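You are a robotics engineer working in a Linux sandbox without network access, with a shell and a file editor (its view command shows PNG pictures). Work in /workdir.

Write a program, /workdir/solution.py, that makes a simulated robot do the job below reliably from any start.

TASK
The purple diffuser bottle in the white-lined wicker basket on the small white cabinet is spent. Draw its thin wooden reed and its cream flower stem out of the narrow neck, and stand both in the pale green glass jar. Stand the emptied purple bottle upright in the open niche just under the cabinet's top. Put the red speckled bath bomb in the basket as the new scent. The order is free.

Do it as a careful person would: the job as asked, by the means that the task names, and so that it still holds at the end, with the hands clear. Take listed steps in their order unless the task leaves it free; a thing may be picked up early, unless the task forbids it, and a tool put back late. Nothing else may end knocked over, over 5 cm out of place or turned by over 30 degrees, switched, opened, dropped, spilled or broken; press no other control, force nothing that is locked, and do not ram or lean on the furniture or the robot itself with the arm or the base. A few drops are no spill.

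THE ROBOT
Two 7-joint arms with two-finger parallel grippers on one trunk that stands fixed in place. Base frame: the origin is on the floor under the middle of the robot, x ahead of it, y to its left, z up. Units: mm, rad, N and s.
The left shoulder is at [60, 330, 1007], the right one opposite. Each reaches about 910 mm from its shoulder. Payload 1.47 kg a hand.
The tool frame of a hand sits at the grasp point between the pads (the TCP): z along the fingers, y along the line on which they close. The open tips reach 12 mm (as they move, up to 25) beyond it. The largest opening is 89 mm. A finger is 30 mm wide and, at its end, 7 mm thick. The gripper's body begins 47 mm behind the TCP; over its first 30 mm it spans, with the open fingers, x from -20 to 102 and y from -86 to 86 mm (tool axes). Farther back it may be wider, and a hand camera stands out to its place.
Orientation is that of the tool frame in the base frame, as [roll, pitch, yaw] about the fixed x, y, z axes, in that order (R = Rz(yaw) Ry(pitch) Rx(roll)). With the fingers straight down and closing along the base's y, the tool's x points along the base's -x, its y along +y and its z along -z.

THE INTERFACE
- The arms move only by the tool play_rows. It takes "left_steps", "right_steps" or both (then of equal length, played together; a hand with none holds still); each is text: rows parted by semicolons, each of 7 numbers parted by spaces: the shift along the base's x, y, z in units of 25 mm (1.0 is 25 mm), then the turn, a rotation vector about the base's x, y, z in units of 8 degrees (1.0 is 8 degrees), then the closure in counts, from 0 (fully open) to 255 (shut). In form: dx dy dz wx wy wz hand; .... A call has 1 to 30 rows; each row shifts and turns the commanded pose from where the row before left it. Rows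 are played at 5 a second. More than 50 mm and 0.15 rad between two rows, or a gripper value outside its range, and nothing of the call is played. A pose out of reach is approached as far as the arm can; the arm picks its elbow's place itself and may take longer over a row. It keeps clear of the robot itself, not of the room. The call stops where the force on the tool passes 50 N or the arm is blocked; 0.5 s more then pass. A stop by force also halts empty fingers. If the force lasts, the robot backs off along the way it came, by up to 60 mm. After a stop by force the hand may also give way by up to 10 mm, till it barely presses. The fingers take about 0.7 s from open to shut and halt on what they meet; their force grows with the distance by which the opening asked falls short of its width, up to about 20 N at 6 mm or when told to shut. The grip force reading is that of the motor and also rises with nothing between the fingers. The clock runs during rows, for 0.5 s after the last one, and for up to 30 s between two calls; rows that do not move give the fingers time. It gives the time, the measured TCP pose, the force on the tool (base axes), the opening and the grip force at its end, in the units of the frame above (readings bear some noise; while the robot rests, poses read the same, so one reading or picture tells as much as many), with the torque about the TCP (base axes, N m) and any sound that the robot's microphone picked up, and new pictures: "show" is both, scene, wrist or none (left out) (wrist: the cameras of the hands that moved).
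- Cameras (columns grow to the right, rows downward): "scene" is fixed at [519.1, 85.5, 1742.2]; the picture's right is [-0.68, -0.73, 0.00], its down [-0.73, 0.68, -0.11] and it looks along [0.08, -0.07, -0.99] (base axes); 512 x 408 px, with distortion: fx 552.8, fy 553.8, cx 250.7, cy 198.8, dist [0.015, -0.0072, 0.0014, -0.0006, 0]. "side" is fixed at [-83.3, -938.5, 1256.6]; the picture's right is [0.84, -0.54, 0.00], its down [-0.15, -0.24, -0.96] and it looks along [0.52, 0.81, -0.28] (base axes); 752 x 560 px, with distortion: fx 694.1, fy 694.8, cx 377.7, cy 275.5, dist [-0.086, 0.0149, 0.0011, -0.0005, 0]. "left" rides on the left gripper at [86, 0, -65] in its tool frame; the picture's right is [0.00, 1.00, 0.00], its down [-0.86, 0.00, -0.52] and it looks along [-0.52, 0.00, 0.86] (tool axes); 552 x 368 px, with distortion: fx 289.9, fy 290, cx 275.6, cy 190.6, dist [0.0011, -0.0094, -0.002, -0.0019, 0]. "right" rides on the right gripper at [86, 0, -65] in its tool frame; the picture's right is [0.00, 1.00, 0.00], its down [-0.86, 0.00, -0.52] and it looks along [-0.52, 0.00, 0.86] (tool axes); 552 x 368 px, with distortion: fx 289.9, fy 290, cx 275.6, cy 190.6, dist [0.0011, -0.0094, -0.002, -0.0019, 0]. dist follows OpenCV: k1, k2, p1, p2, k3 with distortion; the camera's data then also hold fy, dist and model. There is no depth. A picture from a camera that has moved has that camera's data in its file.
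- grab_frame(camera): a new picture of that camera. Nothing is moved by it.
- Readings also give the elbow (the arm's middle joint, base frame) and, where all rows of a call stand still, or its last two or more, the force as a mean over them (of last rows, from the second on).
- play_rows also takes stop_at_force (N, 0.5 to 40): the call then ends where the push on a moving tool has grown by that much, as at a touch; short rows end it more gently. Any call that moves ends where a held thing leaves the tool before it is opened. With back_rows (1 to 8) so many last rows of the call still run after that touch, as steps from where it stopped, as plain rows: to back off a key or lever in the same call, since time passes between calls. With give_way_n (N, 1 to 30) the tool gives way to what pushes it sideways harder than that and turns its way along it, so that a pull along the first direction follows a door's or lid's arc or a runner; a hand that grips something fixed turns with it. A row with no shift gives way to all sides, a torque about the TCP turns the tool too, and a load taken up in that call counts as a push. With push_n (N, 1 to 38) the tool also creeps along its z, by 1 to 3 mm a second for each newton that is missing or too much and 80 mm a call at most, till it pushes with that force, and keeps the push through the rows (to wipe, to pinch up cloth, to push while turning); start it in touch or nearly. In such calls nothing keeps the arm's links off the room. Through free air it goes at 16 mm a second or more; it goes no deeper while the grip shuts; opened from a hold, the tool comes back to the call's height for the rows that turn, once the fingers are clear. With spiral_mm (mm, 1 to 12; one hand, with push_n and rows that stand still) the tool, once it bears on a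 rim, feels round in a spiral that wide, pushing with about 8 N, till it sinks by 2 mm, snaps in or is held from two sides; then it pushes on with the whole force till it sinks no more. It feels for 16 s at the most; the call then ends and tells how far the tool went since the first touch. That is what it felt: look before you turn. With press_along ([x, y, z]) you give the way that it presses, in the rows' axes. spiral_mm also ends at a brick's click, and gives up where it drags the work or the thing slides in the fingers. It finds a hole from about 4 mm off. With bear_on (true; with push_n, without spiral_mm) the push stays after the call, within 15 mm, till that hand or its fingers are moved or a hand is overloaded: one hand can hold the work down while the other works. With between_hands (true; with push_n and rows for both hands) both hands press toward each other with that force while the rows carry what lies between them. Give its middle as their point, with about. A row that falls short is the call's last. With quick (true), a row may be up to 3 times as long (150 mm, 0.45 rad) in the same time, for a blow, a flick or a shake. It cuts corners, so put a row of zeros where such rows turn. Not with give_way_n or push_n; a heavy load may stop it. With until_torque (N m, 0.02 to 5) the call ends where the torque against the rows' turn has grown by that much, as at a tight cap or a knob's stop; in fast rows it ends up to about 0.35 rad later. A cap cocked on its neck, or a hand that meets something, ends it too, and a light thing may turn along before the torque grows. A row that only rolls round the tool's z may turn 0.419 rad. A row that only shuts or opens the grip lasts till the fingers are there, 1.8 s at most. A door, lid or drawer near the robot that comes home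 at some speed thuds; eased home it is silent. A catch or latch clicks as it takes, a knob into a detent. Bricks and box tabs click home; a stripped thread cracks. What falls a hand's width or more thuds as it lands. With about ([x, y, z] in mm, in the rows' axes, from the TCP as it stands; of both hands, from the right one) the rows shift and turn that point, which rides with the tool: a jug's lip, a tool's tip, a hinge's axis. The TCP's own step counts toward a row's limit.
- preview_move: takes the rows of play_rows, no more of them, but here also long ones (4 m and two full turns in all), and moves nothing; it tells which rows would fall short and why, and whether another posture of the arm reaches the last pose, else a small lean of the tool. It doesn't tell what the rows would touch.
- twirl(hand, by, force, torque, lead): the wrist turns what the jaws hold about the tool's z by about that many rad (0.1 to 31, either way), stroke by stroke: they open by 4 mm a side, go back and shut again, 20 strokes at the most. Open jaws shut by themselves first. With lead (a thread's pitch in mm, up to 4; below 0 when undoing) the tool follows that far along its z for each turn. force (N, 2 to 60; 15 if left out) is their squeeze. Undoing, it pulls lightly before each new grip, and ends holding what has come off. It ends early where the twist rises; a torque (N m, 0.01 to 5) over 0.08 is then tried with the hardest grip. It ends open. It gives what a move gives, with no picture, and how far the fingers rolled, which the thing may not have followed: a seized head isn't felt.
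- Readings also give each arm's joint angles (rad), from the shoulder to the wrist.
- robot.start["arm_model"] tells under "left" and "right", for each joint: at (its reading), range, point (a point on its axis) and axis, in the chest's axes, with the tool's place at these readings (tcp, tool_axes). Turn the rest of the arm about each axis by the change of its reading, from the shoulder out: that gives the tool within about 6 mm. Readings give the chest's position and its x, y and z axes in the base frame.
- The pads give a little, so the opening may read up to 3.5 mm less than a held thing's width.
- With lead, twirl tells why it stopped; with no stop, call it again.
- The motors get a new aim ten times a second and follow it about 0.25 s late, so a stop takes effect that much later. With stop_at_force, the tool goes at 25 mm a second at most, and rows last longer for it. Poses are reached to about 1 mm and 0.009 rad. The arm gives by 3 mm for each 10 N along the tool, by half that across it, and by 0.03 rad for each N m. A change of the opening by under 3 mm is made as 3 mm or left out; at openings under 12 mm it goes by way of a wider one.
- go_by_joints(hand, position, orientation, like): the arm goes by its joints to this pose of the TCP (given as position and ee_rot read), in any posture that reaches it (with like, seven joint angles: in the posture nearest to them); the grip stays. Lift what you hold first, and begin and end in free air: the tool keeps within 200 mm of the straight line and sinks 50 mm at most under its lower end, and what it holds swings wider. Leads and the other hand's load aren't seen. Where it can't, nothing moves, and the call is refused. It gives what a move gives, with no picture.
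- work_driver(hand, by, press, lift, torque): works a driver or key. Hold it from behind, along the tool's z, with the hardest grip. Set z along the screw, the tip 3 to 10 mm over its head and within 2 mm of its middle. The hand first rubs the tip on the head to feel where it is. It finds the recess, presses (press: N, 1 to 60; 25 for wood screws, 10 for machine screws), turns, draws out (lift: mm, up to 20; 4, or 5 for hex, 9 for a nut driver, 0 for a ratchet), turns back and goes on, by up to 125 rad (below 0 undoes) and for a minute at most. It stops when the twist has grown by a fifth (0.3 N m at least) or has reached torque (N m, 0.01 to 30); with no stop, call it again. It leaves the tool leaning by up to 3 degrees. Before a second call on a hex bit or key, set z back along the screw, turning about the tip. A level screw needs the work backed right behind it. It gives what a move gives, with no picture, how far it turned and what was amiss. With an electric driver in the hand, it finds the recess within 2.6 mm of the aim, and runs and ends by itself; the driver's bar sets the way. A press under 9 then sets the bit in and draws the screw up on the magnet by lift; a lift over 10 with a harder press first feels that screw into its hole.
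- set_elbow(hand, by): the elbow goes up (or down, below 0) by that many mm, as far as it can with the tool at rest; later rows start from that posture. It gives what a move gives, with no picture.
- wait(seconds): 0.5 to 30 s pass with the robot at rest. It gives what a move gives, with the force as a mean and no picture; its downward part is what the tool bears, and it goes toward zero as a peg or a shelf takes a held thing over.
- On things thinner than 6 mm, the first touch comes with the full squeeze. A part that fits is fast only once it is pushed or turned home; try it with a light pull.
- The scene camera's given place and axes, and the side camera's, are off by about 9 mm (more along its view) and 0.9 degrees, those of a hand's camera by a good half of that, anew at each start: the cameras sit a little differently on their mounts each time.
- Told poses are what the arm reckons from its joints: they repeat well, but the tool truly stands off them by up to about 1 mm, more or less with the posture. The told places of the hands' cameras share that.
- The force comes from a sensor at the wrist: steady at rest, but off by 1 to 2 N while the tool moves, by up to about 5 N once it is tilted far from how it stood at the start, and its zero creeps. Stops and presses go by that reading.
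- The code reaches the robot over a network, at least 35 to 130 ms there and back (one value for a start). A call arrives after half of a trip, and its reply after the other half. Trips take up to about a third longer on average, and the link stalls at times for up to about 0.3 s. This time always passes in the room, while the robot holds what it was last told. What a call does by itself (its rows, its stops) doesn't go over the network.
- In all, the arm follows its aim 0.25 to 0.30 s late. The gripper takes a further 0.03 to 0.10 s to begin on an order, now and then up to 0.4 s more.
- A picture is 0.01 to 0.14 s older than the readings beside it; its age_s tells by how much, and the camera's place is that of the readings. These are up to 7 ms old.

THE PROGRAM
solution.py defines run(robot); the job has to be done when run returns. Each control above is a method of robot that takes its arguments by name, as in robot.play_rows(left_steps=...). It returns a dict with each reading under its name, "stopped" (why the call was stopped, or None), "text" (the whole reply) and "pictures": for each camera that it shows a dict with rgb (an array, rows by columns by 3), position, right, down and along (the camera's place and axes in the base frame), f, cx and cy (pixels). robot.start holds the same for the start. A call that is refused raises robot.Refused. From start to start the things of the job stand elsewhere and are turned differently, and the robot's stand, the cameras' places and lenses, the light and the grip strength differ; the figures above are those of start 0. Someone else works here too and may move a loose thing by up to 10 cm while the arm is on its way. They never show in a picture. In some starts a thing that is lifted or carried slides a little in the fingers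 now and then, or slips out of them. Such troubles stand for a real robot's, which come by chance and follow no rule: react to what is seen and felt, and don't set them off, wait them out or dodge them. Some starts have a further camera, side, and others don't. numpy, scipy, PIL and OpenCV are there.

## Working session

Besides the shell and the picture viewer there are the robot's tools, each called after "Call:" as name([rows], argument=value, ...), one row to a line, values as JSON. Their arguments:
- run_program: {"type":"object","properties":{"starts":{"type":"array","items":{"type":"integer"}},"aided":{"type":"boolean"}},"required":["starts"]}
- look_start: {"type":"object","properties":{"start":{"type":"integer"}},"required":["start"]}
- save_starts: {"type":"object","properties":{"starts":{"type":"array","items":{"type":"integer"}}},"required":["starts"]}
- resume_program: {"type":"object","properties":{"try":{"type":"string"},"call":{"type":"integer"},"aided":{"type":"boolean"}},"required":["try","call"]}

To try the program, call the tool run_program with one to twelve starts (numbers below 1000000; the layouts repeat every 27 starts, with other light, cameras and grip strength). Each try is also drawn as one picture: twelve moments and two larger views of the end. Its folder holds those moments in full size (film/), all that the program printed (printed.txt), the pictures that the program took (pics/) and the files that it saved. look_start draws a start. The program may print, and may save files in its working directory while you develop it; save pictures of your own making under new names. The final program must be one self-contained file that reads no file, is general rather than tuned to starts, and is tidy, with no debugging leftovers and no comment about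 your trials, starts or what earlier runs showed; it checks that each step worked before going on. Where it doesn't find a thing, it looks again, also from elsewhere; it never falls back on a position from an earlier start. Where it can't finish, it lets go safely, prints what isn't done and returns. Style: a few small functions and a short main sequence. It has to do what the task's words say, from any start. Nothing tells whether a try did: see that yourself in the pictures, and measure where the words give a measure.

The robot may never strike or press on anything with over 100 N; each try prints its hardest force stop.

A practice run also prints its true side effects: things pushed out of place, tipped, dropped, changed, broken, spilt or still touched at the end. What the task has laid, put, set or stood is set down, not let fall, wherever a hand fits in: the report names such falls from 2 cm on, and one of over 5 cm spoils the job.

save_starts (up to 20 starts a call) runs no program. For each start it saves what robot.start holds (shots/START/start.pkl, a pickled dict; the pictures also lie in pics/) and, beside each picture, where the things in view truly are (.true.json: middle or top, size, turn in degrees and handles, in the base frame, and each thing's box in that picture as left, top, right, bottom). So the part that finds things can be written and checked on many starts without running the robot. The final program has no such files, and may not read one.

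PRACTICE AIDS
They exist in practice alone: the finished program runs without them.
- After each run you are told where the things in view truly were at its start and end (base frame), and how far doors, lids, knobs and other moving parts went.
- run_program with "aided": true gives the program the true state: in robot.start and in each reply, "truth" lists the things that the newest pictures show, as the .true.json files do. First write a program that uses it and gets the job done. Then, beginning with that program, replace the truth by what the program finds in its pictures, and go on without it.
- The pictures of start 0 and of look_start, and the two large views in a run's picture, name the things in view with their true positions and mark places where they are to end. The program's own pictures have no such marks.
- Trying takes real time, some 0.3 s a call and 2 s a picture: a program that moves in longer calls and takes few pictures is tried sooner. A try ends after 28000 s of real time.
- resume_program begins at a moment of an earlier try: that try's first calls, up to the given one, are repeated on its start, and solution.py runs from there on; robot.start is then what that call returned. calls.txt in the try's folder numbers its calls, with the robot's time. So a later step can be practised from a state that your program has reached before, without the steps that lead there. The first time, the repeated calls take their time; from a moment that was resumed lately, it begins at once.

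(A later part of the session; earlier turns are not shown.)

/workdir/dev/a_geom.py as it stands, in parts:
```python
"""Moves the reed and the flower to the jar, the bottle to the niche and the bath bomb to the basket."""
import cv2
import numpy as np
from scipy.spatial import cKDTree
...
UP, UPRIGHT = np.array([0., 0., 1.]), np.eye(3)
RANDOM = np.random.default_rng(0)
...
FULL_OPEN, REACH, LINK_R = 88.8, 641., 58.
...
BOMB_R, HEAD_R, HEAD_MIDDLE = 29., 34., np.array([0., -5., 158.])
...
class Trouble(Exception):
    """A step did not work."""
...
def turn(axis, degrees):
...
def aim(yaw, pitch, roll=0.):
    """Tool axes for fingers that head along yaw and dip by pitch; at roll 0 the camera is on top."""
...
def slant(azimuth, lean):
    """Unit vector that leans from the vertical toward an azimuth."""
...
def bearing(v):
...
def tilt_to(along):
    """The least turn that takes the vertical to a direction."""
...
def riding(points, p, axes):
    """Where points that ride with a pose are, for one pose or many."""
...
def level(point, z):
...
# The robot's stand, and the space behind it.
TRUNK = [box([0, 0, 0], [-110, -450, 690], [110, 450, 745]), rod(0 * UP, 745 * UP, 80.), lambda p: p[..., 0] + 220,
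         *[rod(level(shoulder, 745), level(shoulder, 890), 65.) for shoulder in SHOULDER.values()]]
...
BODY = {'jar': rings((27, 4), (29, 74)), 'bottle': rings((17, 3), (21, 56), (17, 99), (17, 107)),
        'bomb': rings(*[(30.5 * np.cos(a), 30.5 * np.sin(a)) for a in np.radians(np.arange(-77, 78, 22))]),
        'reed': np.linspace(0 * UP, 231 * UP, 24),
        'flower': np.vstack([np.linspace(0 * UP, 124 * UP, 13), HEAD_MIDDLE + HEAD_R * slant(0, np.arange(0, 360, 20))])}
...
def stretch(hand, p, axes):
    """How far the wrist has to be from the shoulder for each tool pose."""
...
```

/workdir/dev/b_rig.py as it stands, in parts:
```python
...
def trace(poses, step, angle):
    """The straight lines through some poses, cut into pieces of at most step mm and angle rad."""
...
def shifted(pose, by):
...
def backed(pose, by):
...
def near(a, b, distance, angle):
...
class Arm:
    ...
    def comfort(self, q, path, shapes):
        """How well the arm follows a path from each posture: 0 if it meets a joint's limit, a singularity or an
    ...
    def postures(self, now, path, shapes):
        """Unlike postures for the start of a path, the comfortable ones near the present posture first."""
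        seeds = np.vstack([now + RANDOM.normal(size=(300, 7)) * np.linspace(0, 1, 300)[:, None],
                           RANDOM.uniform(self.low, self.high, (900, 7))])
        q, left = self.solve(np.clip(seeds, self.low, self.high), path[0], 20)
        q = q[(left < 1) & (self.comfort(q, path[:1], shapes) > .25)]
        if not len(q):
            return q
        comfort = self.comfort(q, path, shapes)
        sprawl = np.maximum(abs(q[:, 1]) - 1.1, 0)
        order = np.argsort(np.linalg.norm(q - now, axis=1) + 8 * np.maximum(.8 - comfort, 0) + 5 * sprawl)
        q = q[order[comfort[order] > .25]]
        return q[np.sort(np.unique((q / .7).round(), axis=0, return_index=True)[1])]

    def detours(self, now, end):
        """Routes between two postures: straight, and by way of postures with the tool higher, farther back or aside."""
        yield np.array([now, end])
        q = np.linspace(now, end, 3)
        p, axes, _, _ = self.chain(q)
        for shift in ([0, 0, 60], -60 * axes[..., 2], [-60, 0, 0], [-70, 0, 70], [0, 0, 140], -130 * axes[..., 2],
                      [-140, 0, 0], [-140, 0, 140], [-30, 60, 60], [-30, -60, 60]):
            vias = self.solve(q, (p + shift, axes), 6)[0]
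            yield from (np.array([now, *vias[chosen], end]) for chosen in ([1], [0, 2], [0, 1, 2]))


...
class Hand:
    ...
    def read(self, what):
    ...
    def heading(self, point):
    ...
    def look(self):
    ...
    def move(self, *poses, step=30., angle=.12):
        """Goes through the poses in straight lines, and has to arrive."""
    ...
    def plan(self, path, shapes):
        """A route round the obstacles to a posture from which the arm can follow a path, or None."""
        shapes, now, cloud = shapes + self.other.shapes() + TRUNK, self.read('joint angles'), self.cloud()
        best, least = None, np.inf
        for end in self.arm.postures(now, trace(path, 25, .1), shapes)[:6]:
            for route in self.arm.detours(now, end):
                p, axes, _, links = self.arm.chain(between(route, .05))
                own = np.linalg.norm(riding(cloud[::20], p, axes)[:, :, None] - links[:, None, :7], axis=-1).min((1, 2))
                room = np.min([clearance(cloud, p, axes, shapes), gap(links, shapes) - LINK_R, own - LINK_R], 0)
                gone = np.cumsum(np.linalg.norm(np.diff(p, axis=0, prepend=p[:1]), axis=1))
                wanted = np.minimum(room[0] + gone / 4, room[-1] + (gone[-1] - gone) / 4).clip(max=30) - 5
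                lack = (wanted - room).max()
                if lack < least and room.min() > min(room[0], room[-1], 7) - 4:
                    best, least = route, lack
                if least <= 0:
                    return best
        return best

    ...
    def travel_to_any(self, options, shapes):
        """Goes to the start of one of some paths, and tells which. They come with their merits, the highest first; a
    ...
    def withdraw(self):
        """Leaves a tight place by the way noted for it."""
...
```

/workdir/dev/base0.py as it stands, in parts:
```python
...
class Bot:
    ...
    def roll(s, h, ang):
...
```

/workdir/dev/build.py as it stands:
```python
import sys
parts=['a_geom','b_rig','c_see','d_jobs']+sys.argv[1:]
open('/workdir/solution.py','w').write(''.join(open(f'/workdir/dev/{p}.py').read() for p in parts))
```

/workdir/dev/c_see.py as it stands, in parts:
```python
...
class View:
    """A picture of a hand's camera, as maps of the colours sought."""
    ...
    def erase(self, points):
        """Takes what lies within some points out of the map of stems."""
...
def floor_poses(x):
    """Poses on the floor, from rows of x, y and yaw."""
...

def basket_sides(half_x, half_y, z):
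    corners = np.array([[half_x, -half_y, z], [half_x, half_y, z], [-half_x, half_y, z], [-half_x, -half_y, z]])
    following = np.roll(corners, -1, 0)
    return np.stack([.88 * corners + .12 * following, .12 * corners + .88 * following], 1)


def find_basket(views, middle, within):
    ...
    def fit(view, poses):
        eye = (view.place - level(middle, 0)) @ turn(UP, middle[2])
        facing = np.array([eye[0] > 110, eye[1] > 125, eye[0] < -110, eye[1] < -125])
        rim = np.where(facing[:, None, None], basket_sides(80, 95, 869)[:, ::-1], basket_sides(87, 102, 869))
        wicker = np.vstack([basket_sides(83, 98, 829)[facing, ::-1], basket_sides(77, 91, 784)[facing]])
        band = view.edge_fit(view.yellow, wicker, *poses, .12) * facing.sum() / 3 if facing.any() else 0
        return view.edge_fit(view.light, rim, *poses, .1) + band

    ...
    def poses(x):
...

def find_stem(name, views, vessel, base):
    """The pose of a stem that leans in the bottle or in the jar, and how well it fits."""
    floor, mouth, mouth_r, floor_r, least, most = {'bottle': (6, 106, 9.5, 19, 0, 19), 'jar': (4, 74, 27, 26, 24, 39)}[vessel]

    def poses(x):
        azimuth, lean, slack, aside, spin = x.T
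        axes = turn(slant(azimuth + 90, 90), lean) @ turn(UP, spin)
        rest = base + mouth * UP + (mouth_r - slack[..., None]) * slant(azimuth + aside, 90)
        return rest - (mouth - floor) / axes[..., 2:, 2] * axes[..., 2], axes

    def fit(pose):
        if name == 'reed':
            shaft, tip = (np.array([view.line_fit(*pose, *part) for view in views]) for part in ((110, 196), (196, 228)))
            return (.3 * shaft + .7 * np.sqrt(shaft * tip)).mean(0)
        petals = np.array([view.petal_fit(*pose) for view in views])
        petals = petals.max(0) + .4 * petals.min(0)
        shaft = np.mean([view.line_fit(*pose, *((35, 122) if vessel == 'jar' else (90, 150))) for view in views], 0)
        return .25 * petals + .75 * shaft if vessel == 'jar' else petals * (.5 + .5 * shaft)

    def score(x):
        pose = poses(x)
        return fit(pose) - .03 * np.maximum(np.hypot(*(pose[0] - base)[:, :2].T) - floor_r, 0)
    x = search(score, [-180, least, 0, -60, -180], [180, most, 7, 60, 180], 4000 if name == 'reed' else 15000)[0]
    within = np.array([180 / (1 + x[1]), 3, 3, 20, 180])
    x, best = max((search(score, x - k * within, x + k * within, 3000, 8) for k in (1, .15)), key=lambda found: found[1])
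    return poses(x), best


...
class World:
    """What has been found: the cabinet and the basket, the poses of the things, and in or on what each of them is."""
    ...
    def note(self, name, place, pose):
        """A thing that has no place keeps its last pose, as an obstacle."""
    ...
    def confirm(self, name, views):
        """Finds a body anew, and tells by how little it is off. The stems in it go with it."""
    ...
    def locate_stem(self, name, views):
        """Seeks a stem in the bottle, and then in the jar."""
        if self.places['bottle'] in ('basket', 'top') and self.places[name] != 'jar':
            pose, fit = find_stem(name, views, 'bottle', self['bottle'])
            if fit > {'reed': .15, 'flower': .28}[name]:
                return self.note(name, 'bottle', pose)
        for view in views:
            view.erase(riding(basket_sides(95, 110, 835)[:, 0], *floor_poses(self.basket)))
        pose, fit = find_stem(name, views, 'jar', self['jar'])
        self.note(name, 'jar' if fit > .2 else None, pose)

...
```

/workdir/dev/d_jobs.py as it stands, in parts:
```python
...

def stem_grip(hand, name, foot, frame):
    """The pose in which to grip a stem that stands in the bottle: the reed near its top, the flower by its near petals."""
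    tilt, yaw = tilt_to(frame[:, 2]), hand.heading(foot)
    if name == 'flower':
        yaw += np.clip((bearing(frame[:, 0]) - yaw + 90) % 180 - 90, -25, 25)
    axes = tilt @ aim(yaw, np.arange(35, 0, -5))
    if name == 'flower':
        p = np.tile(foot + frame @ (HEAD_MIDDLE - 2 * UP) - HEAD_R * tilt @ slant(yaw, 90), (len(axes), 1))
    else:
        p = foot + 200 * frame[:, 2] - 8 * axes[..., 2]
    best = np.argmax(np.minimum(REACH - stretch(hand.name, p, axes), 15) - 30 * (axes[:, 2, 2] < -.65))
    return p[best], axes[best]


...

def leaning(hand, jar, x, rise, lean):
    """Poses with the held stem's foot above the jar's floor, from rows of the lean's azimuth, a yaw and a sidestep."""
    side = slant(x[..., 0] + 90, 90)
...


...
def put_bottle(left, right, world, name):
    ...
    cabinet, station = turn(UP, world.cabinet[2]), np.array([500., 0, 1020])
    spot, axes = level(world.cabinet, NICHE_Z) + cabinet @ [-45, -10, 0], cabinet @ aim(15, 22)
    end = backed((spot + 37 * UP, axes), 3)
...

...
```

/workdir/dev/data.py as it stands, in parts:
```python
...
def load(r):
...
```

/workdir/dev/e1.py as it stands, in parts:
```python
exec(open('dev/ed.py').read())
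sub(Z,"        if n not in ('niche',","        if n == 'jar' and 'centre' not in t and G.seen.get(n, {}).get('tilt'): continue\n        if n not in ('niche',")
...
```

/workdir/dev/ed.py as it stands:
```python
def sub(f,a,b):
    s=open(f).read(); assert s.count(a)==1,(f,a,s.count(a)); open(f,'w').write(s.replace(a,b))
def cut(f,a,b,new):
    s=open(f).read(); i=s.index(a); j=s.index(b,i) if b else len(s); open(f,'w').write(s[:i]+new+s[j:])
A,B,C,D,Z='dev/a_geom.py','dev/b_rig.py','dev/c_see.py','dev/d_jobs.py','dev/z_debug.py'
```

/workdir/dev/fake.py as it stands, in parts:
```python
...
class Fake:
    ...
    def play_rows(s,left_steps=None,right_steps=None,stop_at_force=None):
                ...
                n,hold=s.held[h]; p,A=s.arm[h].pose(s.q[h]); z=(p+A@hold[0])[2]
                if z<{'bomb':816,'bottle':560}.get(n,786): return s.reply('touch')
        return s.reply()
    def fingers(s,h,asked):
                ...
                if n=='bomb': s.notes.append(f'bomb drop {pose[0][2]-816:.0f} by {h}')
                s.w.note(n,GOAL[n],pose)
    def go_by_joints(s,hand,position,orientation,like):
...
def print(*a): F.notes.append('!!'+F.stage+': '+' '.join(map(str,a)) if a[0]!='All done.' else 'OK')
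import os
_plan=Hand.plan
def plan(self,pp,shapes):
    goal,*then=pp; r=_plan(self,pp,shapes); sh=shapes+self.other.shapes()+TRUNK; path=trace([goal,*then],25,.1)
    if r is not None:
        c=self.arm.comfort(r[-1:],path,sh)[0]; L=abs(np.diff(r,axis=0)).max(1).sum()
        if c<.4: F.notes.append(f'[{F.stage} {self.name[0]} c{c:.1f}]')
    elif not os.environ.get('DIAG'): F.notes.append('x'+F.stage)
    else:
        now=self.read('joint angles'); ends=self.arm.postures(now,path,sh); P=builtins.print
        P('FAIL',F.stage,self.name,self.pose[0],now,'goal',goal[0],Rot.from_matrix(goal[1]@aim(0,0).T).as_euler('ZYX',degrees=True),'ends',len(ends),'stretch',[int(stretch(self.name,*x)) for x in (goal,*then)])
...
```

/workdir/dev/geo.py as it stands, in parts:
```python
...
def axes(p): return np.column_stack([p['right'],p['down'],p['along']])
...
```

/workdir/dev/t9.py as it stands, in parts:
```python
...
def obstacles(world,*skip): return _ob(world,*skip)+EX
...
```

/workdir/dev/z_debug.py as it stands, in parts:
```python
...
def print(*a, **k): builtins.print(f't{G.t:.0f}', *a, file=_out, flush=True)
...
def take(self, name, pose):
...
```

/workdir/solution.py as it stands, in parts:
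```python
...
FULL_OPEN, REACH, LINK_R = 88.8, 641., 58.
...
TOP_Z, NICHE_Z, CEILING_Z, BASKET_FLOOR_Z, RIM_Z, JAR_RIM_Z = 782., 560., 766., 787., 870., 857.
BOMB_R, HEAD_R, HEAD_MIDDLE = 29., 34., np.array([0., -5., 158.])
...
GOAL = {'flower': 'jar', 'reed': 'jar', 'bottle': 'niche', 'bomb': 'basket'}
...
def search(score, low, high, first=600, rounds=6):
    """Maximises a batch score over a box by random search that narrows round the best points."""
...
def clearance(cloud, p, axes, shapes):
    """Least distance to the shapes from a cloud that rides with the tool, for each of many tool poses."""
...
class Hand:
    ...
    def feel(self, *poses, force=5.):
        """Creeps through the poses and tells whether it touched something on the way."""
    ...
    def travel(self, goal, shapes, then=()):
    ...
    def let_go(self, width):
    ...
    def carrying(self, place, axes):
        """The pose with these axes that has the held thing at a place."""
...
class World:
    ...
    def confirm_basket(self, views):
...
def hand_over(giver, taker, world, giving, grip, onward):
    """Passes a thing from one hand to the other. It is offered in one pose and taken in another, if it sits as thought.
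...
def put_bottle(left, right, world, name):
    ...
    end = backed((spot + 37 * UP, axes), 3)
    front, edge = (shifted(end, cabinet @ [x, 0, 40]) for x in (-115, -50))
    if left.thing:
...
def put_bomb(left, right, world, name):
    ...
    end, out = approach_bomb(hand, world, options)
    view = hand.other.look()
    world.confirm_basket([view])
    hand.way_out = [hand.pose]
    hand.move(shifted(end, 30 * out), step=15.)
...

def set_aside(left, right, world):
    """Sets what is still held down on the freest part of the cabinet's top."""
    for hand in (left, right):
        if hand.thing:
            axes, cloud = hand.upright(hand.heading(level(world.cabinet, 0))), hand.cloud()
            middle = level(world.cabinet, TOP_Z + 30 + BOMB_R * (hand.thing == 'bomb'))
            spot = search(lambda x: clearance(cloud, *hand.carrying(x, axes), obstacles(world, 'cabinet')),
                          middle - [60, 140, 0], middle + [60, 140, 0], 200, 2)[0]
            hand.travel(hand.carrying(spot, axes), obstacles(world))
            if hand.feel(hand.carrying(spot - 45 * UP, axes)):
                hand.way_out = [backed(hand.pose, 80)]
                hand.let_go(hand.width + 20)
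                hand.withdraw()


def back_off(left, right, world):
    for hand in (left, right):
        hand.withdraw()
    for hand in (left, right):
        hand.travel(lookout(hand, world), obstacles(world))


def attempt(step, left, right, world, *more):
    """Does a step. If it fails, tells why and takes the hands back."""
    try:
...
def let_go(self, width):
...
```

```bash
cd /workdir; python3 - <<'E'
exec(open('dev/ed.py').read())
sub(C,'''def find_stem(name, views, vessel, base):
    """The pose of a stem that leans in the bottle or in the jar, and how well it fits."""''','''def find_stem(name, views, vessel, base, known=None):
    """The pose of a stem that leans in the bottle or in the jar, and how well it fits. If it is known to have leant some
    way, other ways have to fit better to be believed."""''')
sub(C,'''        pose = poses(x)
        return fit(pose) - .03 * np.maximum(np.hypot(*(pose[0] - base)[:, :2].T) - floor_r, 0)
''','''        p, axes = poses(x)
        doubt = 0 if known is None else .4 * np.maximum(np.linalg.norm(axes[..., 2] - known, axis=1) - .15, 0)
        return fit((p, axes)) - .03 * np.maximum(np.hypot(*(p - base)[:, :2].T) - floor_r, 0) - doubt
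''')
sub(C,'''        for view in views:
            view.erase(riding(basket_sides(95, 110, 835)[:, 0], *floor_poses(self.basket)))
        pose, fit = find_stem(name, views, 'jar', self['jar'])
''','''        wicker = np.concatenate([basket_sides(86, 101, 830), basket_sides(79, 94, 782)], 1)
        for view in views:
            for side in wicker[sides_facing(view, self.basket)]:
                view.erase(riding(side, *floor_poses(self.basket)))
        known = self.poses[name][1][:, 2] if self.places[name] == 'jar' else None
        pose, fit = find_stem(name, views, 'jar', self['jar'], known)
''')
sub(C,'''def basket_sides(half_x, half_y, z):
    corners = np.array([[half_x, -half_y, z], [half_x, half_y, z], [-half_x, half_y, z], [-half_x, -half_y, z]])
    following = np.roll(corners, -1, 0)
    return np.stack([.88 * corners + .12 * following, .12 * corners + .88 * following], 1)
''','''def basket_sides(half_x, half_y, z, trim=.12):
    corners = np.array([[half_x, -half_y, z], [half_x, half_y, z], [-half_x, half_y, z], [-half_x, -half_y, z]])
    along = np.roll(corners, -1, 0) - corners
    return np.stack([corners + trim * along, corners + (1 - trim) * along], 1)


def sides_facing(view, basket):
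    eye = (view.place - level(basket, 0)) @ turn(UP, basket[2])
    return np.array([eye[0] > 110, eye[1] > 125, eye[0] < -110, eye[1] < -125])
''')
sub(C,'''        eye = (view.place - level(middle, 0)) @ turn(UP, middle[2])
        facing = np.array([eye[0] > 110, eye[1] > 125, eye[0] < -110, eye[1] < -125])
''','''        facing = sides_facing(view, middle)
''')
sub(C,"basket_sides(86, 101, 830), basket_sides(79, 94, 782)]","basket_sides(86, 101, 830, 0), basket_sides(79, 94, 782, 0)]")
E
cat > dev/sj.py <<'E'
exec(open('dev/t1.py').read())
S=pickle.load(open('dev/sj.pkl','rb')); mode=sys.argv[1]; run=None; line=''
_fs=find_stem; FIT={}
def find_stem(n,v,ves,b,known=None):
    r=_fs(n,v,ves,b,None if mode=='noprior' else known); FIT[n]=r; return r
cnt=0
for d in S:
    if d['run']!=run:
        if line: print(line,flush=True)
        run=d['run']; w=World(); line=run[5:]; cnt=0
    cnt+=1
    if cnt>4: continue
    w.basket,w.cabinet=d['basket'],d['cabinet']; w.note('jar','top',(d['jar'],UPRIGHT))
    views=[View(*p) for p in d['pics']]; line+=' |'
    for n in ('reed','flower'):
        if n not in d['true']:
            continue
        if w.places[n]!='jar': w.note(n,'jar',d['rel'][n])
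        w.locate_stem(n,views); pose,fit=FIT[n]
        if n=='reed':
            for view in views: view.erase(riding(BODY['reed'][4:], *w.poses['reed']))
        mid=pose[0]+pose[1]@{'reed':115.5*UP,'flower':np.array([0,-5,96])}[n]
        line+=f" {n[0]} {np.linalg.norm(mid-d['true'][n]):.0f}/{fit:.2f}"
print(line)
E
export OMP_NUM_THREADS=1; (python3 dev/sj.py prior > v/a.txt &) ; python3 dev/sj.py noprior; sleep 5; echo; cat v/a.txt
```

```text
010_start111 | f 8/0.49 | r 4/0.44 f 4/0.34 | r 7/0.40 f 7/0.31 | r 5/0.44 f 4/0.36
010_start146 | f 9/0.67 | r 6/0.36 f 3/0.49 | r 6/0.37 f 4/0.52 | r 9/0.37 f 9/0.34
010_start39 | f 2/0.59 | r 4/0.70 f 13/0.53 | r 3/0.55 f 9/0.33 | r 4/0.70 f 2/0.66
010_start61 | f 9/0.43 | r 2/0.67 f 6/0.43 | r 2/0.64 f 6/0.45 | r 1/0.62 f 6/0.43
010_start76 | f 5/0.38 | f 2/0.37 | r 1/0.85 f 3/0.31 | r 2/0.85 f 3/0.31
010_start77 | f 5/0.49 | r 6/0.53 f 52/0.25 | r 6/0.54 f 34/0.28 | r 6/0.55 f 3/0.26
011_start130 | f 3/0.57 | r 3/0.46 f 6/0.32 | r 3/0.46 f 5/0.32 | r 3/0.48 f 4/0.32
011_start142 | f 10/0.52 | r 15/0.55 f 12/0.23 | r 15/0.53 f 8/0.22 | r 15/0.54 f 14/0.26
011_start182 | f 7/0.48 | r 10/0.55 f 8/0.42 | r 9/0.54 f 11/0.43 | r 7/0.54 f 9/0.40
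011_start215 | f 12/0.73 | r 38/0.43 f 2/0.78 | r 35/0.42 f 4/0.74 | r 38/0.42 f 3/0.76
011_start224 | f 6/0.48 | r 2/0.85 f 16/0.42 | r 3/0.85 f 12/0.42 | r 3/0.85 f 12/0.42
011_start258 | f 4/0.56 | r 17/0.42 f 36/0.40 | r 18/0.41 f 51/0.22 | r 15/0.41 f 46/0.23
011_start286 | f 8/0.41 | r 2/0.37 f 7/0.36 | r 2/0.40 f 10/0.37 | r 4/0.44 f 5/0.36
011_start309 | f 1/0.51 | r 7/0.38 f 4/0.30 | r 9/0.43 f 11/0.31 | r 9/0.44 f 4/0.32
011_start326 | f 9/0.48 | r 1/0.47 f 8/0.49 | r 2/0.47 f 8/0.49 | r 2/0.47 f 7/0.48
011_start362 | f 8/0.53 | r 6/0.53 f 13/0.35 | r 6/0.56 f 12/0.37 | r 7/0.56 f 13/0.37

010_start111 | f 3/0.47 | r 6/0.44 f 4/0.34 | r 8/0.40 f 7/0.31 | r 5/0.44 f 4/0.36
010_start146 | f 9/0.67 | r 5/0.36 f 4/0.47 | r 6/0.37 f 4/0.54 | r 8/0.37 f 10/0.34
010_start39 | f 2/0.59 | r 3/0.70 f 13/0.48 | r 3/0.55 f 9/0.34 | r 5/0.70 f 2/0.66
010_start61 | f 6/0.43 | r 1/0.66 f 13/0.41 | r 2/0.64 f 8/0.45 | r 1/0.62 f 6/0.43
010_start76 | f 3/0.38 | f 3/0.39 | r 1/0.85 f 4/0.30 | r 2/0.85 f 3/0.31
010_start77 | f 3/0.51 | r 6/0.53 f 13/0.26 | r 6/0.54 f 24/0.27 | r 5/0.55 f 3/0.26
011_start130 | f 3/0.56 | r 3/0.46 f 6/0.32 | r 3/0.46 f 5/0.33 | r 3/0.48 f 4/0.32
011_start142 | f 10/0.50 | r 5/0.57 f 7/0.38 | r 5/0.55 f 5/0.39 | r 5/0.54 f 6/0.44
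011_start182 | f 6/0.47 | r 8/0.54 f 8/0.40 | r 9/0.54 f 11/0.43 | r 7/0.54 f 10/0.41
011_start215 | f 12/0.73 | r 27/0.41 f 3/0.67 | r 38/0.42 f 3/0.75 | r 33/0.42 f 2/0.77
011_start224 | f 11/0.46 | r 2/0.85 f 14/0.40 | r 3/0.85 f 15/0.42 | r 2/0.81 f 12/0.42
011_start258 | f 4/0.57 | r 9/0.41 f 4/0.54 | r 17/0.40 f 18/0.13 | r 17/0.41 f 18/0.13
011_start286 | f 7/0.40 | r 3/0.37 f 9/0.36 | r 2/0.40 f 5/0.36 | r 3/0.44 f 18/0.36
011_start309 | f 4/0.50 | r 9/0.37 f 5/0.31 | r 8/0.42 f 4/0.31 | r 9/0.44 f 5/0.31
011_start326 | f 12/0.45 | r 1/0.47 f 8/0.49 | r 1/0.47 f 8/0.48 | r 2/0.46 f 7/0.48
011_start362 | f 7/0.53 | r 8/0.53 f 13/0.36 | r 6/0.56 f 12/0.37 | r 6/0.56 f 13/0.37
```

```bash
cd /workdir
python3 - <<'E'
exec(open('dev/ed.py').read())
sub(A,"[-110, -450, 690], [110, 450, 745]","[-145, -450, 690], [145, 450, 745]")
sub(D,"cabinet @ [-45, -10, 0], cabinet @ aim(15, 22)","cabinet @ [-45, -10, 0], cabinet @ aim(np.interp(world.cabinet[0], [590, 690], [38, 15]), 22)")
sub(C,"known = self.poses[name][1][:, 2] if self.places[name] == 'jar' else None","known = self.poses[name][1][:, 2] if name in self.poses and near(self.poses[name], self.poses['jar'], 45, 4) else None")
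E
export OMP_NUM_THREADS=1; (timeout 550 python3 dev/fake.py 15 19 6 > v/a.txt &) ; DIAG=1 timeout 550 python3 dev/fake.py 21 2>&1 | head -40 | cut -c1-330; cat v/a.txt
```

```text
FAIL survey right [577.3 -15.7 638.1] [ 0.9  1.4 -0.1  1.8  0.5 -1.2  0.1] goal [ 520. -245. 1120.] [22. 30.  0.] ends 65 stretch [280]
    [ 0.5 -0.6 -0.3  2.7  0.2  0.1 -0.4] [1.] hand [ 48.  10. -27. -28.  33.  84. 136. 166.] links 73.0 own 50.0
    [ 0.5 -0.6 -0.4  2.7  0.2  0.1 -0.4] [1.] hand [ 48.  10. -27. -27.  33.  85. 137. 166.] links 73.0 own 50.0
    [ 0.6 -0.6 -0.4  2.7  0.1  0.1 -0.3] [1.] hand [ 48.  10. -26. -24.  34.  87. 138. 166.] links 74.0 own 50.0
FAIL back_off right [577.3 -15.7 638.1] [ 0.9  1.4 -0.1  1.8  0.5 -1.2  0.1] goal [ 520. -245. 1120.] [22. 30.  0.] ends 83 stretch [280]
    [ 0.5 -0.6 -0.3  2.7  0.2  0.1 -0.4] [1.] hand [ 48.  10. -27. -27.  33.  85. 136. 166.] links 73.0 own 50.0
    [ 0.5 -0.6 -0.4  2.7  0.2  0.1 -0.4] [1.] hand [ 48.  10. -27. -26.  33.  85. 137. 166.] links 74.0 own 50.0
    [ 0.6 -0.6 -0.4  2.7  0.1  0.1 -0.3] [1.] hand [ 48.   9. -24. -23.  34.  88. 139. 166.] links 74.0 own 50.0
FAIL fetch_bomb right [577.3 -15.7 638.1] [ 0.9  1.4 -0.1  1.8  0.5 -1.2  0.1] goal [ 744.9 -146.   907.1] [  16.3   86.3 -117.9] ends 30 stretch [633, 639]
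    [ 0.3  0.9 -0.   0.8  0.   1.3 -2.1] [0.7] hand [ 48.  11. -21.  -8. -15. -21.  -8.  -2.  33.] links -49.0 own 50.0
    [ 0.4  0.9 -0.2  0.8  0.2  1.3 -2.1] [0.7] hand [ 48.   8. -18.  -8. -26. -19. -16.   6.  32.] links -56.0 own 50.0
    [ 0.4  1.  -0.4  0.8  0.3  1.3 -2.2] [0.7] hand [ 48.   5.  -8.  -8. -25. -24. -14.  12.  31.] links -62.0 own 50.0
FAIL fetch_bomb right [577.3 -15.7 638.1] [ 0.9  1.4 -0.1  1.8  0.5 -1.2  0.1] goal [ 738.9 -204.5  901.2] [50.9 69.1  0. ] ends 37 stretch [562, 587]
    [ 0.1  0.6 -0.   1.4  0.4  0.8 -1. ] [1.] hand [ 48.  -4. -11. -27. -21. -22.  13.] links -34.0 own 50.0
    [ 0.1  0.6 -0.   1.4  0.3  0.8 -1. ] [1.] hand [ 48.  -4. -10. -27. -21. -22.  13.] links -34.0 own 50.0
    [ 0.3  0.6 -0.2  1.4  0.5  0.9 -1.1] [1.] hand [ 48.  -2. -15. -25. -23. -25.   3.  38.] links -36.0 own 50.0
FAIL fetch_bomb right [577.3 -15.7 638.1] [ 0.9  1.4 -0.1  1.8  0.5 -1.2  0.1] goal [ 772.8 -162.4  913.6] [53.1 68.8 -0.2] ends 38 stretch [604, 588]
    [ 0.2  0.8 -0.   1.1  0.3  1.  -0.9] [1.] hand [ 48.   0.  -7. -24. -17. -16.   2.   8.] links -68.0 own 50.0
    [ 0.2  0.8 -0.1  1.1  0.4  1.  -0.9] [1.] hand [ 48.  -1.  -8. -26. -18. -17.   1.   8.] links -68.0 own 50.0
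    [ 0.4  0.8 -0.3  1.1  0.6  1.  -1. ] [1.] hand [ 48.  -5. -15. -27. -18. -24.  -4.   6.] links -69.0 own 50.0
FAIL fetch_bomb right [577.3 -15.7 638.1] [ 0.9  1.4 -0.1  1.8  0.5 -1.2  0.1] goal [ 764.  -158.   914.5] [-12.2  83.7 119.8] ends 25 stretch [641, 631]
    [ 0.4  1.  -0.3  0.7  0.2  1.3  2.5] [0.6] hand [ 48.   8. -14. -20. -20. -21. -20.  -5.   5.] links -59.0 own 50.0
    [ 0.3  1.  -0.1  0.7  0.1  1.3  2.5] [0.6] hand [ 48.  11. -17. -17. -10. -25.  -8.  -1.   6.] links -52.0 own 50.0
    [ 0.4  1.  -0.4  0.7  0.3  1.4  2.5] [0.6] hand [ 48.   7.  -8. -15. -26. -23. -20.  -8.   4.] links -66.0 own 50.0
FAIL back_off right [577.3 -15.7 638.1] [ 0.9  1.4 -0.1  1.8  0.5 -1.2  0.1] goal [ 520. -245. 1120.] [22. 30.  0.] ends 83 stretch [280]
    [ 0.5 -0.6 -0.3  2.7  0.2  0.1 -0.4] [1.] hand [ 48.  10. -28. -28.  33.  84. 134. 165.] links 73.0 own 50.0
    [ 0.5 -0.6 -0.4  2.7  0.2  0.1 -0.4] [1.] hand [ 48.   9. -26. -26.  33.  86. 135. 165.] links 74.0 own 50.0
    [ 0.6 -0.6 -0.4  2.7  0.1  0.1 -0.3] [1.] hand [ 48.   9. -28. -24.  33.  87. 136. 165.] links 74.0 own 50.0
FAIL survey right [577.3 -15.7 638.1] [ 0.9  1.4 -0.1  1.8  0.5 -1.2  0.1] goal [ 520. -245. 1120.] [22. 30.  0.] ends 81 stretch [280]
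    [ 0.5 -0.6 -0.3  2.7  0.2  0.1 -0.4] [1.] hand [ 48.  10. -29. -28.  33.  84. 134. 165.] links 73.0 own 50.0
    [ 0.5 -0.6 -0.4  2.7  0.2  0.1 -0.4] [1.] hand [ 48.   9. -27. -27.  33.  86. 135. 165.] links 73.0 own 50.0
    [ 0.6 -0.6 -0.4  2.7  0.1  0.1 -0.3] [1.] hand [ 48.   9. -28. -24.  33.  87. 136. 165.] links 74.0 own 50.0
FAIL back_off right [577.3 -15.7 638.1] [ 0.9  1.4 -0.1  1.8  0.5 -1.2  0.1] goal [ 520. -245. 1120.] [22. 30.  0.] ends 78 stretch [280]
    [ 0.5 -0.6 -0.3  2.7  0.2  0.1 -0.4] [1.] hand [ 48.  10. -29. -28.  33.  84. 134. 165.] links 73.0 own 50.0
    [ 0.5 -0.6 -0.4  2.7  0.2  0.1 -0.4] [1.] hand [ 48.   9. -26. -26.  33.  86. 135. 165.] links 74.0 own 50.0
    [ 0.6 -0.6 -0.4  2.7  0.1  0.1 -0.3] [1.] hand [ 48.   9. -28. -24.  33.  87. 136. 165.] links 74.0 own 50.0
FAIL fetch_bomb right [577.3 -15.7 638.1] [ 0.9  1.4 -0.1  1.8  0.5 -1.2  0.1] goal [ 747.6 -194.   907.7] [47.6 76.6 -9.4] ends 41 stretch [594, 608]
    [ 0.2  0.7 -0.1  1.2  0.3  1.  -1. ] [1.] hand [ 48.  -1.  -8. -26. -17. -22. -12.  30.] links -60.0 own 50.0
    [ 0.3  0.7 -0.2  1.2  0.4  1.  -1. ] [1.] hand [ 48.   1.  -8. -27. -10. -24. -15.  20.] links -57.0 own 50.0
    [ 0.3  0.8 -0.3  1.2  0.4  1.1 -1. ] [1.] hand [ 48.   0.  -7. -26. -10. -20. -14.  21.] links -58.0 own 50.0
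15 | [590  95] | 122s t214 c135 p30 rad41 | [put_flower r L3.6] | {194:15 206:15 182:14} | [put_flower l c0.3] | xput_flower | flower az 226 | (reed leans 114) | [survey r L3.5] | {144:11 168:11 156:11} | xput_reed | [put_reed l c0.3] | reed az 102 | [put_bottle r* L2.8] | [survey r L3.4] | pickr 7 | placer 7 | bomb drop -3 by right | OK
      fetch_reed:llimit-=6 put_bottle:rhand-cabinet=2 put_bomb:load-tin=2
19 | [740  45] | 46s t204 c130 p33 rad37 | {209:12 221:12 197:11} | flower az 205 | (reed leans 153) | !!fetch_reed: the left hand did not arrive: it fell short | {147:12 135:11 123:10} | reed az 138 | pickr 6 | placer -1 | placel 7 | bomb drop -3 by left | OK
      fetch_reed:ltrack-=-54 fetch_reed:llimit-=2 fetch_reed:lsing-=1
6 | [740  45] | 45s t196 c125 p31 rad34 | {137:12 149:12 125:12} | flower az 139 | (reed leans -56) | {75:10 87:9 99:9} | reed az 70 | pickr 9 | placer -5 | placel 1 | bomb drop -3 by left | OK
      fetch_bottle:lhand-reed=-7 put_bomb:lhand-reed=0
```

```bash
cd /workdir; sed -n '/-- fetch_bottle/,/-- put_bottle/p' runs/011_start224/trace.txt | cut -c1-200; python3 - <<'E'
import pickle,numpy as np
np.set_printoptions(precision=1,suppress=True,linewidth=200)
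for m in pickle.load(open('runs/011_start224/moves.pkl','rb'))['moves']:
    if 118<m['t']<127: print(round(m['t'],1),m['stage'],m['hand'],m['pose'][0],m['w'],len(m['args'].get('left_steps','').split(';')))
E
cat runs/011_start224/printed.txt | tail; ls runs/011_start224
```

```text
t112 -- fetch_bottle
t117    #20 body bottle [0 0 0] 0.72
t122    take left bottle w 33.4 [0 0 0]
t124    TEXT fetch_bottle stopped in row 8 (left hand): the held thing left the tool; the commanded pose is now the measured one
t124 !! TROUBLE fetch_bottle the bottle slipped out of the left hand
t124 the bottle slipped out of the left hand
t124 -- back_off
t125 !! back_off: bottle [784.  76. 843.]->[775.  75. 841.] yaw -21.0 tilt 0
t127 -- survey
t128    #22 body jar [0 1 0] 0.57
t128    #22 body bomb [ 0 -1  1] 0.85
t128    #22 body bottle [1 0 0] 0.71
t128    basket [0. 2. 3.] 1.09
t128    tin [0 3 0] 0.36 yaw -12
t128    #22 stem reed jar [-2 -1  1] 0.85 az 66
t128    #22 stem flower jar [  4 -11   5] 0.42 az -171
t128 -- fetch_bottle
t134    #23 body bottle [1 0 0] 0.72
t137    take left bottle w 33.4 [1 0 0]
t140 -- put_bottle
119.8 fetch_bottle left [768.8  76.6 887.8] 56.2 8
121.6 fetch_bottle left [768.6  76.6 888.1] 33.4 1
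123.7 fetch_bottle left [769.1  77.1 981.8] 0.0 9
125.2 back_off left [ 658.8  116.7 1067.4] 0.0 1
126.6 back_off left [ 520.9  153.2 1119.8] 0.0 1
calls.txt
film
film.png
log.pkl
moves.pkl
pics
printed.txt
solution.py
trace.txt
```

```bash
cd /workdir; python3 - <<'E'
exec(open('dev/ed.py').read())
sub(B,'''        q = q[order[comfort[order] > .25]]
        return q[np.sort(np.unique((q / .7).round(), axis=0, return_index=True)[1])]
''','''        q = q[order[comfort[order] > .25]]
        while len(q):
            yield q[0]
            q = q[abs(q - q[0]).max(1) > .5]
''')
sub(B,'''        if not len(q):
            return q
''','''        if not len(q):
            return
''')
sub(B,"for end in self.arm.postures(now, trace(path, 25, .1), shapes)[:6]:","for end in islice(self.arm.postures(now, trace(path, 25, .1), shapes), 6):")
sub(A,"import cv2\n","from itertools import islice\n\nimport cv2\n")
sub(B,"[-140, 0, 0], [-140, 0, 140], [-30, 60, 60], [-30, -60, 60]):","[-140, 0, 0], [-140, 0, 140], [-30, 60, 60], [-30, -60, 60], *RANDOM.normal([-70, 0, 120], 80, (8, 3, 3))):")
cut(D,"def stem_grip(","def leaning(",'''def drawing(hand, world, name):
    """The poses in which to near a stem that stands in the bottle, grip it, set it upright and draw it out. The reed is
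    gripped near its top, the flower by its near petals."""
    foot, frame = world[name], world.poses[name][1]
    tilt, yaw = tilt_to(frame[:, 2]), hand.heading(foot)
    if name == 'flower':
        yaw += np.clip((bearing(frame[:, 0]) - yaw + 90) % 180 - 90, -25, 25)
    axes = tilt @ aim(yaw, np.arange(35, 0, -5))
    if name == 'flower':
        p = np.tile(foot + frame @ (HEAD_MIDDLE - 2 * UP) - HEAD_R * tilt @ slant(yaw, 90), (len(axes), 1))
    else:
        p = foot + 200 * frame[:, 2] - 8 * axes[..., 2]
    best = np.argmax(np.minimum(REACH - stretch(hand.name, p, axes), 15) - 30 * (axes[:, 2, 2] < -.65))
    grip, upright = (p[best], axes[best]), (world['bottle'] + tilt.T @ (p[best] - foot), tilt.T @ axes[best])
    return [shifted(grip, -90 * level(grip[1][:, 2], 0)), grip, shifted(upright, 16 * UP), shifted(upright, 145 * UP)]


def fetch_stem(left, right, world, name):
    """Draws a stem out of the bottle with the left hand."""
    left.grip(44)
    path = drawing(left, world, name)
    over_jar = level(world['jar'], path[-1][0][2]), aim(left.heading(world['jar']), 30)
    left.travel_to_any([([*path, over_jar], 1), (path, 0)], obstacles(world))
    views = [left.look(), right.look()]
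    world.confirm('bottle', views)
    world.locate_stem(name, views)
    _, grip, *out = drawing(left, world, name)
    if world.places[name] != 'bottle' or not near(path[1], grip, 20, .45):
        raise Trouble(f'the {name} is not where it was')
    left.way_out = [backed(grip, 40), left.pose]
    left.move(backed(grip, 40), grip, step=15.)
    left.take(name, world.take(name))
    left.way_out = out
    left.withdraw()


''')
E
sed -i 's/ends=self.arm.postures(now,path,sh)/ends=list(self.arm.postures(now,path,sh))/' dev/fake.py; cat dev/ed.py; grep -n "def leaning" dev/d_jobs.py
export OMP_NUM_THREADS=1; (timeout 550 python3 dev/fake.py 19 42 48 > v/a.txt &) ; timeout 550 python3 dev/fake.py 21 46 26 2>&1 | head -40 | cut -c1-430; cat v/a.txt
```

```text
def sub(f,a,b):
    s=open(f).read(); assert s.count(a)==1,(f,a,s.count(a)); open(f,'w').write(s.replace(a,b))
def cut(f,a,b,new):
    s=open(f).read(); i=s.index(a); j=s.index(b,i) if b else len(s); open(f,'w').write(s[:i]+new+s[j:])
A,B,C,D,Z='dev/a_geom.py','dev/b_rig.py','dev/c_see.py','dev/d_jobs.py','dev/z_debug.py'
83:def leaning(hand, jar, x, rise, lean):
21 | [740  -5] | 61s t193 c123 p31 rad32 | {193:16 181:15 205:15} | flower az 204 | (reed leans 38) | {143:14 131:13 155:13} | reed az 152 | pickr 12 | [fetch_bomb r L3.7] | placer -1 | placel 6 | bomb drop -2 by left | OK
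      put_bomb:lhand-basket=2
46 | [740  45] | 42s t196 c125 p31 rad33 | {185:13 173:13 197:13} | flower az 201 | (reed leans -152) | {147:12 135:11 123:10} | reed az 137 | pickr 7 | placer -1 | placel 6 | bomb drop -1 by left | OK
      put_bomb:load-tin=3
26 | [790  45] | 34s t198 c126 p31 rad35 | {264:11 252:10 240:9} | flower az 264 | (reed leans -96) | {214:9 226:9 202:4} | reed az 197 | xput_bottle | [put_bottle r* L5.1] | pickr 7 | [fetch_bomb r L3.7] | placer -4 | placel 3 | bomb drop -3 by left | OK
      put_bomb:lhand-basket=-0
19 | [740  45] | 47s t190 c121 p31 rad32 | {209:12 221:12 197:11} | flower az 205 | (reed leans 153) | {147:12 135:11 123:10} | reed az 138 | pickr 6 | placer -1 | placel 6 | bomb drop -1 by left | OK
     
```

```bash
cd /workdir; sleep 100; cut -c1-430 v/a.txt
```

```text
19 | [740  45] | 47s t190 c121 p31 rad32 | {209:12 221:12 197:11} | flower az 205 | (reed leans 153) | {147:12 135:11 123:10} | reed az 138 | pickr 6 | placer -1 | placel 6 | bomb drop -1 by left | OK
     
42 | [590  95] | 93s t206 c130 p30 rad39 | {194:16 206:15 182:15} | [put_flower l c0.4] | flower az 229 | (reed leans -22) | {144:12 168:11 156:11} | xput_reed | [put_reed l c0.3] | reed az 207 | [put_bottle r L3.4] | pickr 8 | [fetch_bomb r L4.4] | placer 8 | bomb drop -1 by right | OK
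      put_bottle:rhand-cabinet=2
48 | [740  -5] | 49s t186 c119 p31 rad30 | {193:16 181:15 205:15} | flower az 189 | (reed leans 34) | {131:13 119:13 143:12} | reed az 132 | pickr 12 | placer 0 | placel 6 | bomb drop -3 by left | OK
     
```

```bash
cd /workdir; python3 - <<'E'
exec(open('dev/ed.py').read())
sub(D,"for x in (-115, -50))","for x in (-115, -58))")
sub(D,"""    view = hand.other.look()
    world.confirm_basket([view])
""","""    world.confirm_basket([hand.other.look()])
""")
cut(D,"def set_aside(","def back_off(",'''def set_aside(left, right, world):
    """Sets what is still held down where there is most room on the cabinet."""
    hand = left if left.thing else right
    if not hand.thing:
        return
    cloud, axes = hand.cloud(), hand.upright(hand.heading(level(world.cabinet, 0)))
    middle = level(world.cabinet, TOP_Z + 20 + BOMB_R * (hand.thing == 'bomb'))

    def pose(x):
        return hand.carrying(middle + x * [1, 1, 0], turn(UP, x[..., 2]) @ axes)
    x, room = search(lambda x: clearance(cloud, *pose(x), obstacles(world)), [-75, -160, -45], [75, 160, 45], 800, 4)
    if room < 2:
        raise Trouble(f'there is no room to set the {hand.thing} down')
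    hand.travel(shifted(pose(x), 100 * UP), obstacles(world), then=[pose(x)])
    hand.way_out = [hand.pose]
    hand.move(shifted(pose(x), 20 * UP), step=15.)
    if not hand.feel(shifted(pose(x), -35 * UP)):
        raise Trouble(f'the {hand.thing} met nothing to rest on')
    hand.way_out = [backed(hand.pose, 80)]
    hand.let_go(min(hand.width + 20, FULL_OPEN))
    hand.withdraw()


''')
E
python3 dev/build.py z_debug; wc -l solution.py
cat > dev/fake_aside.py <<'E'
src=open('dev/fake.py').read()
src=src.replace("LIM={","""
import os
_ho=put_bottle
def put_bottle(left,right,world,name):
    if left.thing:
        station=np.array([500.,0,1020]); right.grip(70)
        hand_over(left, right, world, left.carrying(station, left.upright(-45)), backed((station + 37 * UP, aim(45, 22)), 3), [])
    raise Trouble('forced')
LIM={""").replace("{'bomb':816,'bottle':560}","{'bomb':816,'bottle':782}").replace("s.w.note(n,GOAL[n],pose)","s.w.note(n,GOAL[n],pose); s.notes.append(f'{n} at {(pose[0]-level(s.w.cabinet,0)).round()}')")
exec(src)
E
export OMP_NUM_THREADS=1; timeout 500 python3 dev/fake_aside.py 15 0 | cut -c1-700
```

```text
1280 solution.py
15 | [590  95] | 140s t129 c83 p38 rad22 | {194:16 206:15 182:15} | [put_flower l c0.4] | flower az 226 | (reed leans 114) | flower at [ -46. -130.  788.] | {144:13 132:12 156:12} | xput_reed | [put_reed l c0.3] | reed az 102 | reed at [ -65. -172.  788.] | !!fetch_bottle: forced | !!transfer: forced | !!set_aside: there is no room to set the bottle down | xset_aside | !!set_aside: the right arm finds no way | !!back_off: Not done: the bottle is not seen in the niche; the bomb is not seen in the basket
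      survey~:llimit-=6
0 | [690  45] | 45s t210 c135 p36 rad37 | {185:15 173:14 197:14} | flower az 191 | (reed leans -83) | flower at [-12. -69. 788.] | {135:13 123:13 111:12} | reed az 117 | reed at [-25. -95. 788.] | !!fetch_bottle: forced | !!transfer: forced | bottle at [ -62. -160.  779.] | pickr 10 | placer 0 | placel 6 | [put_bomb l L3.6] | bomb drop -3 by left | bomb at [  6.  32. 813.] | OK
      fetch_bomb:rhand-bottle=-8 fetch_bomb~:rhand-bottle=-20
```

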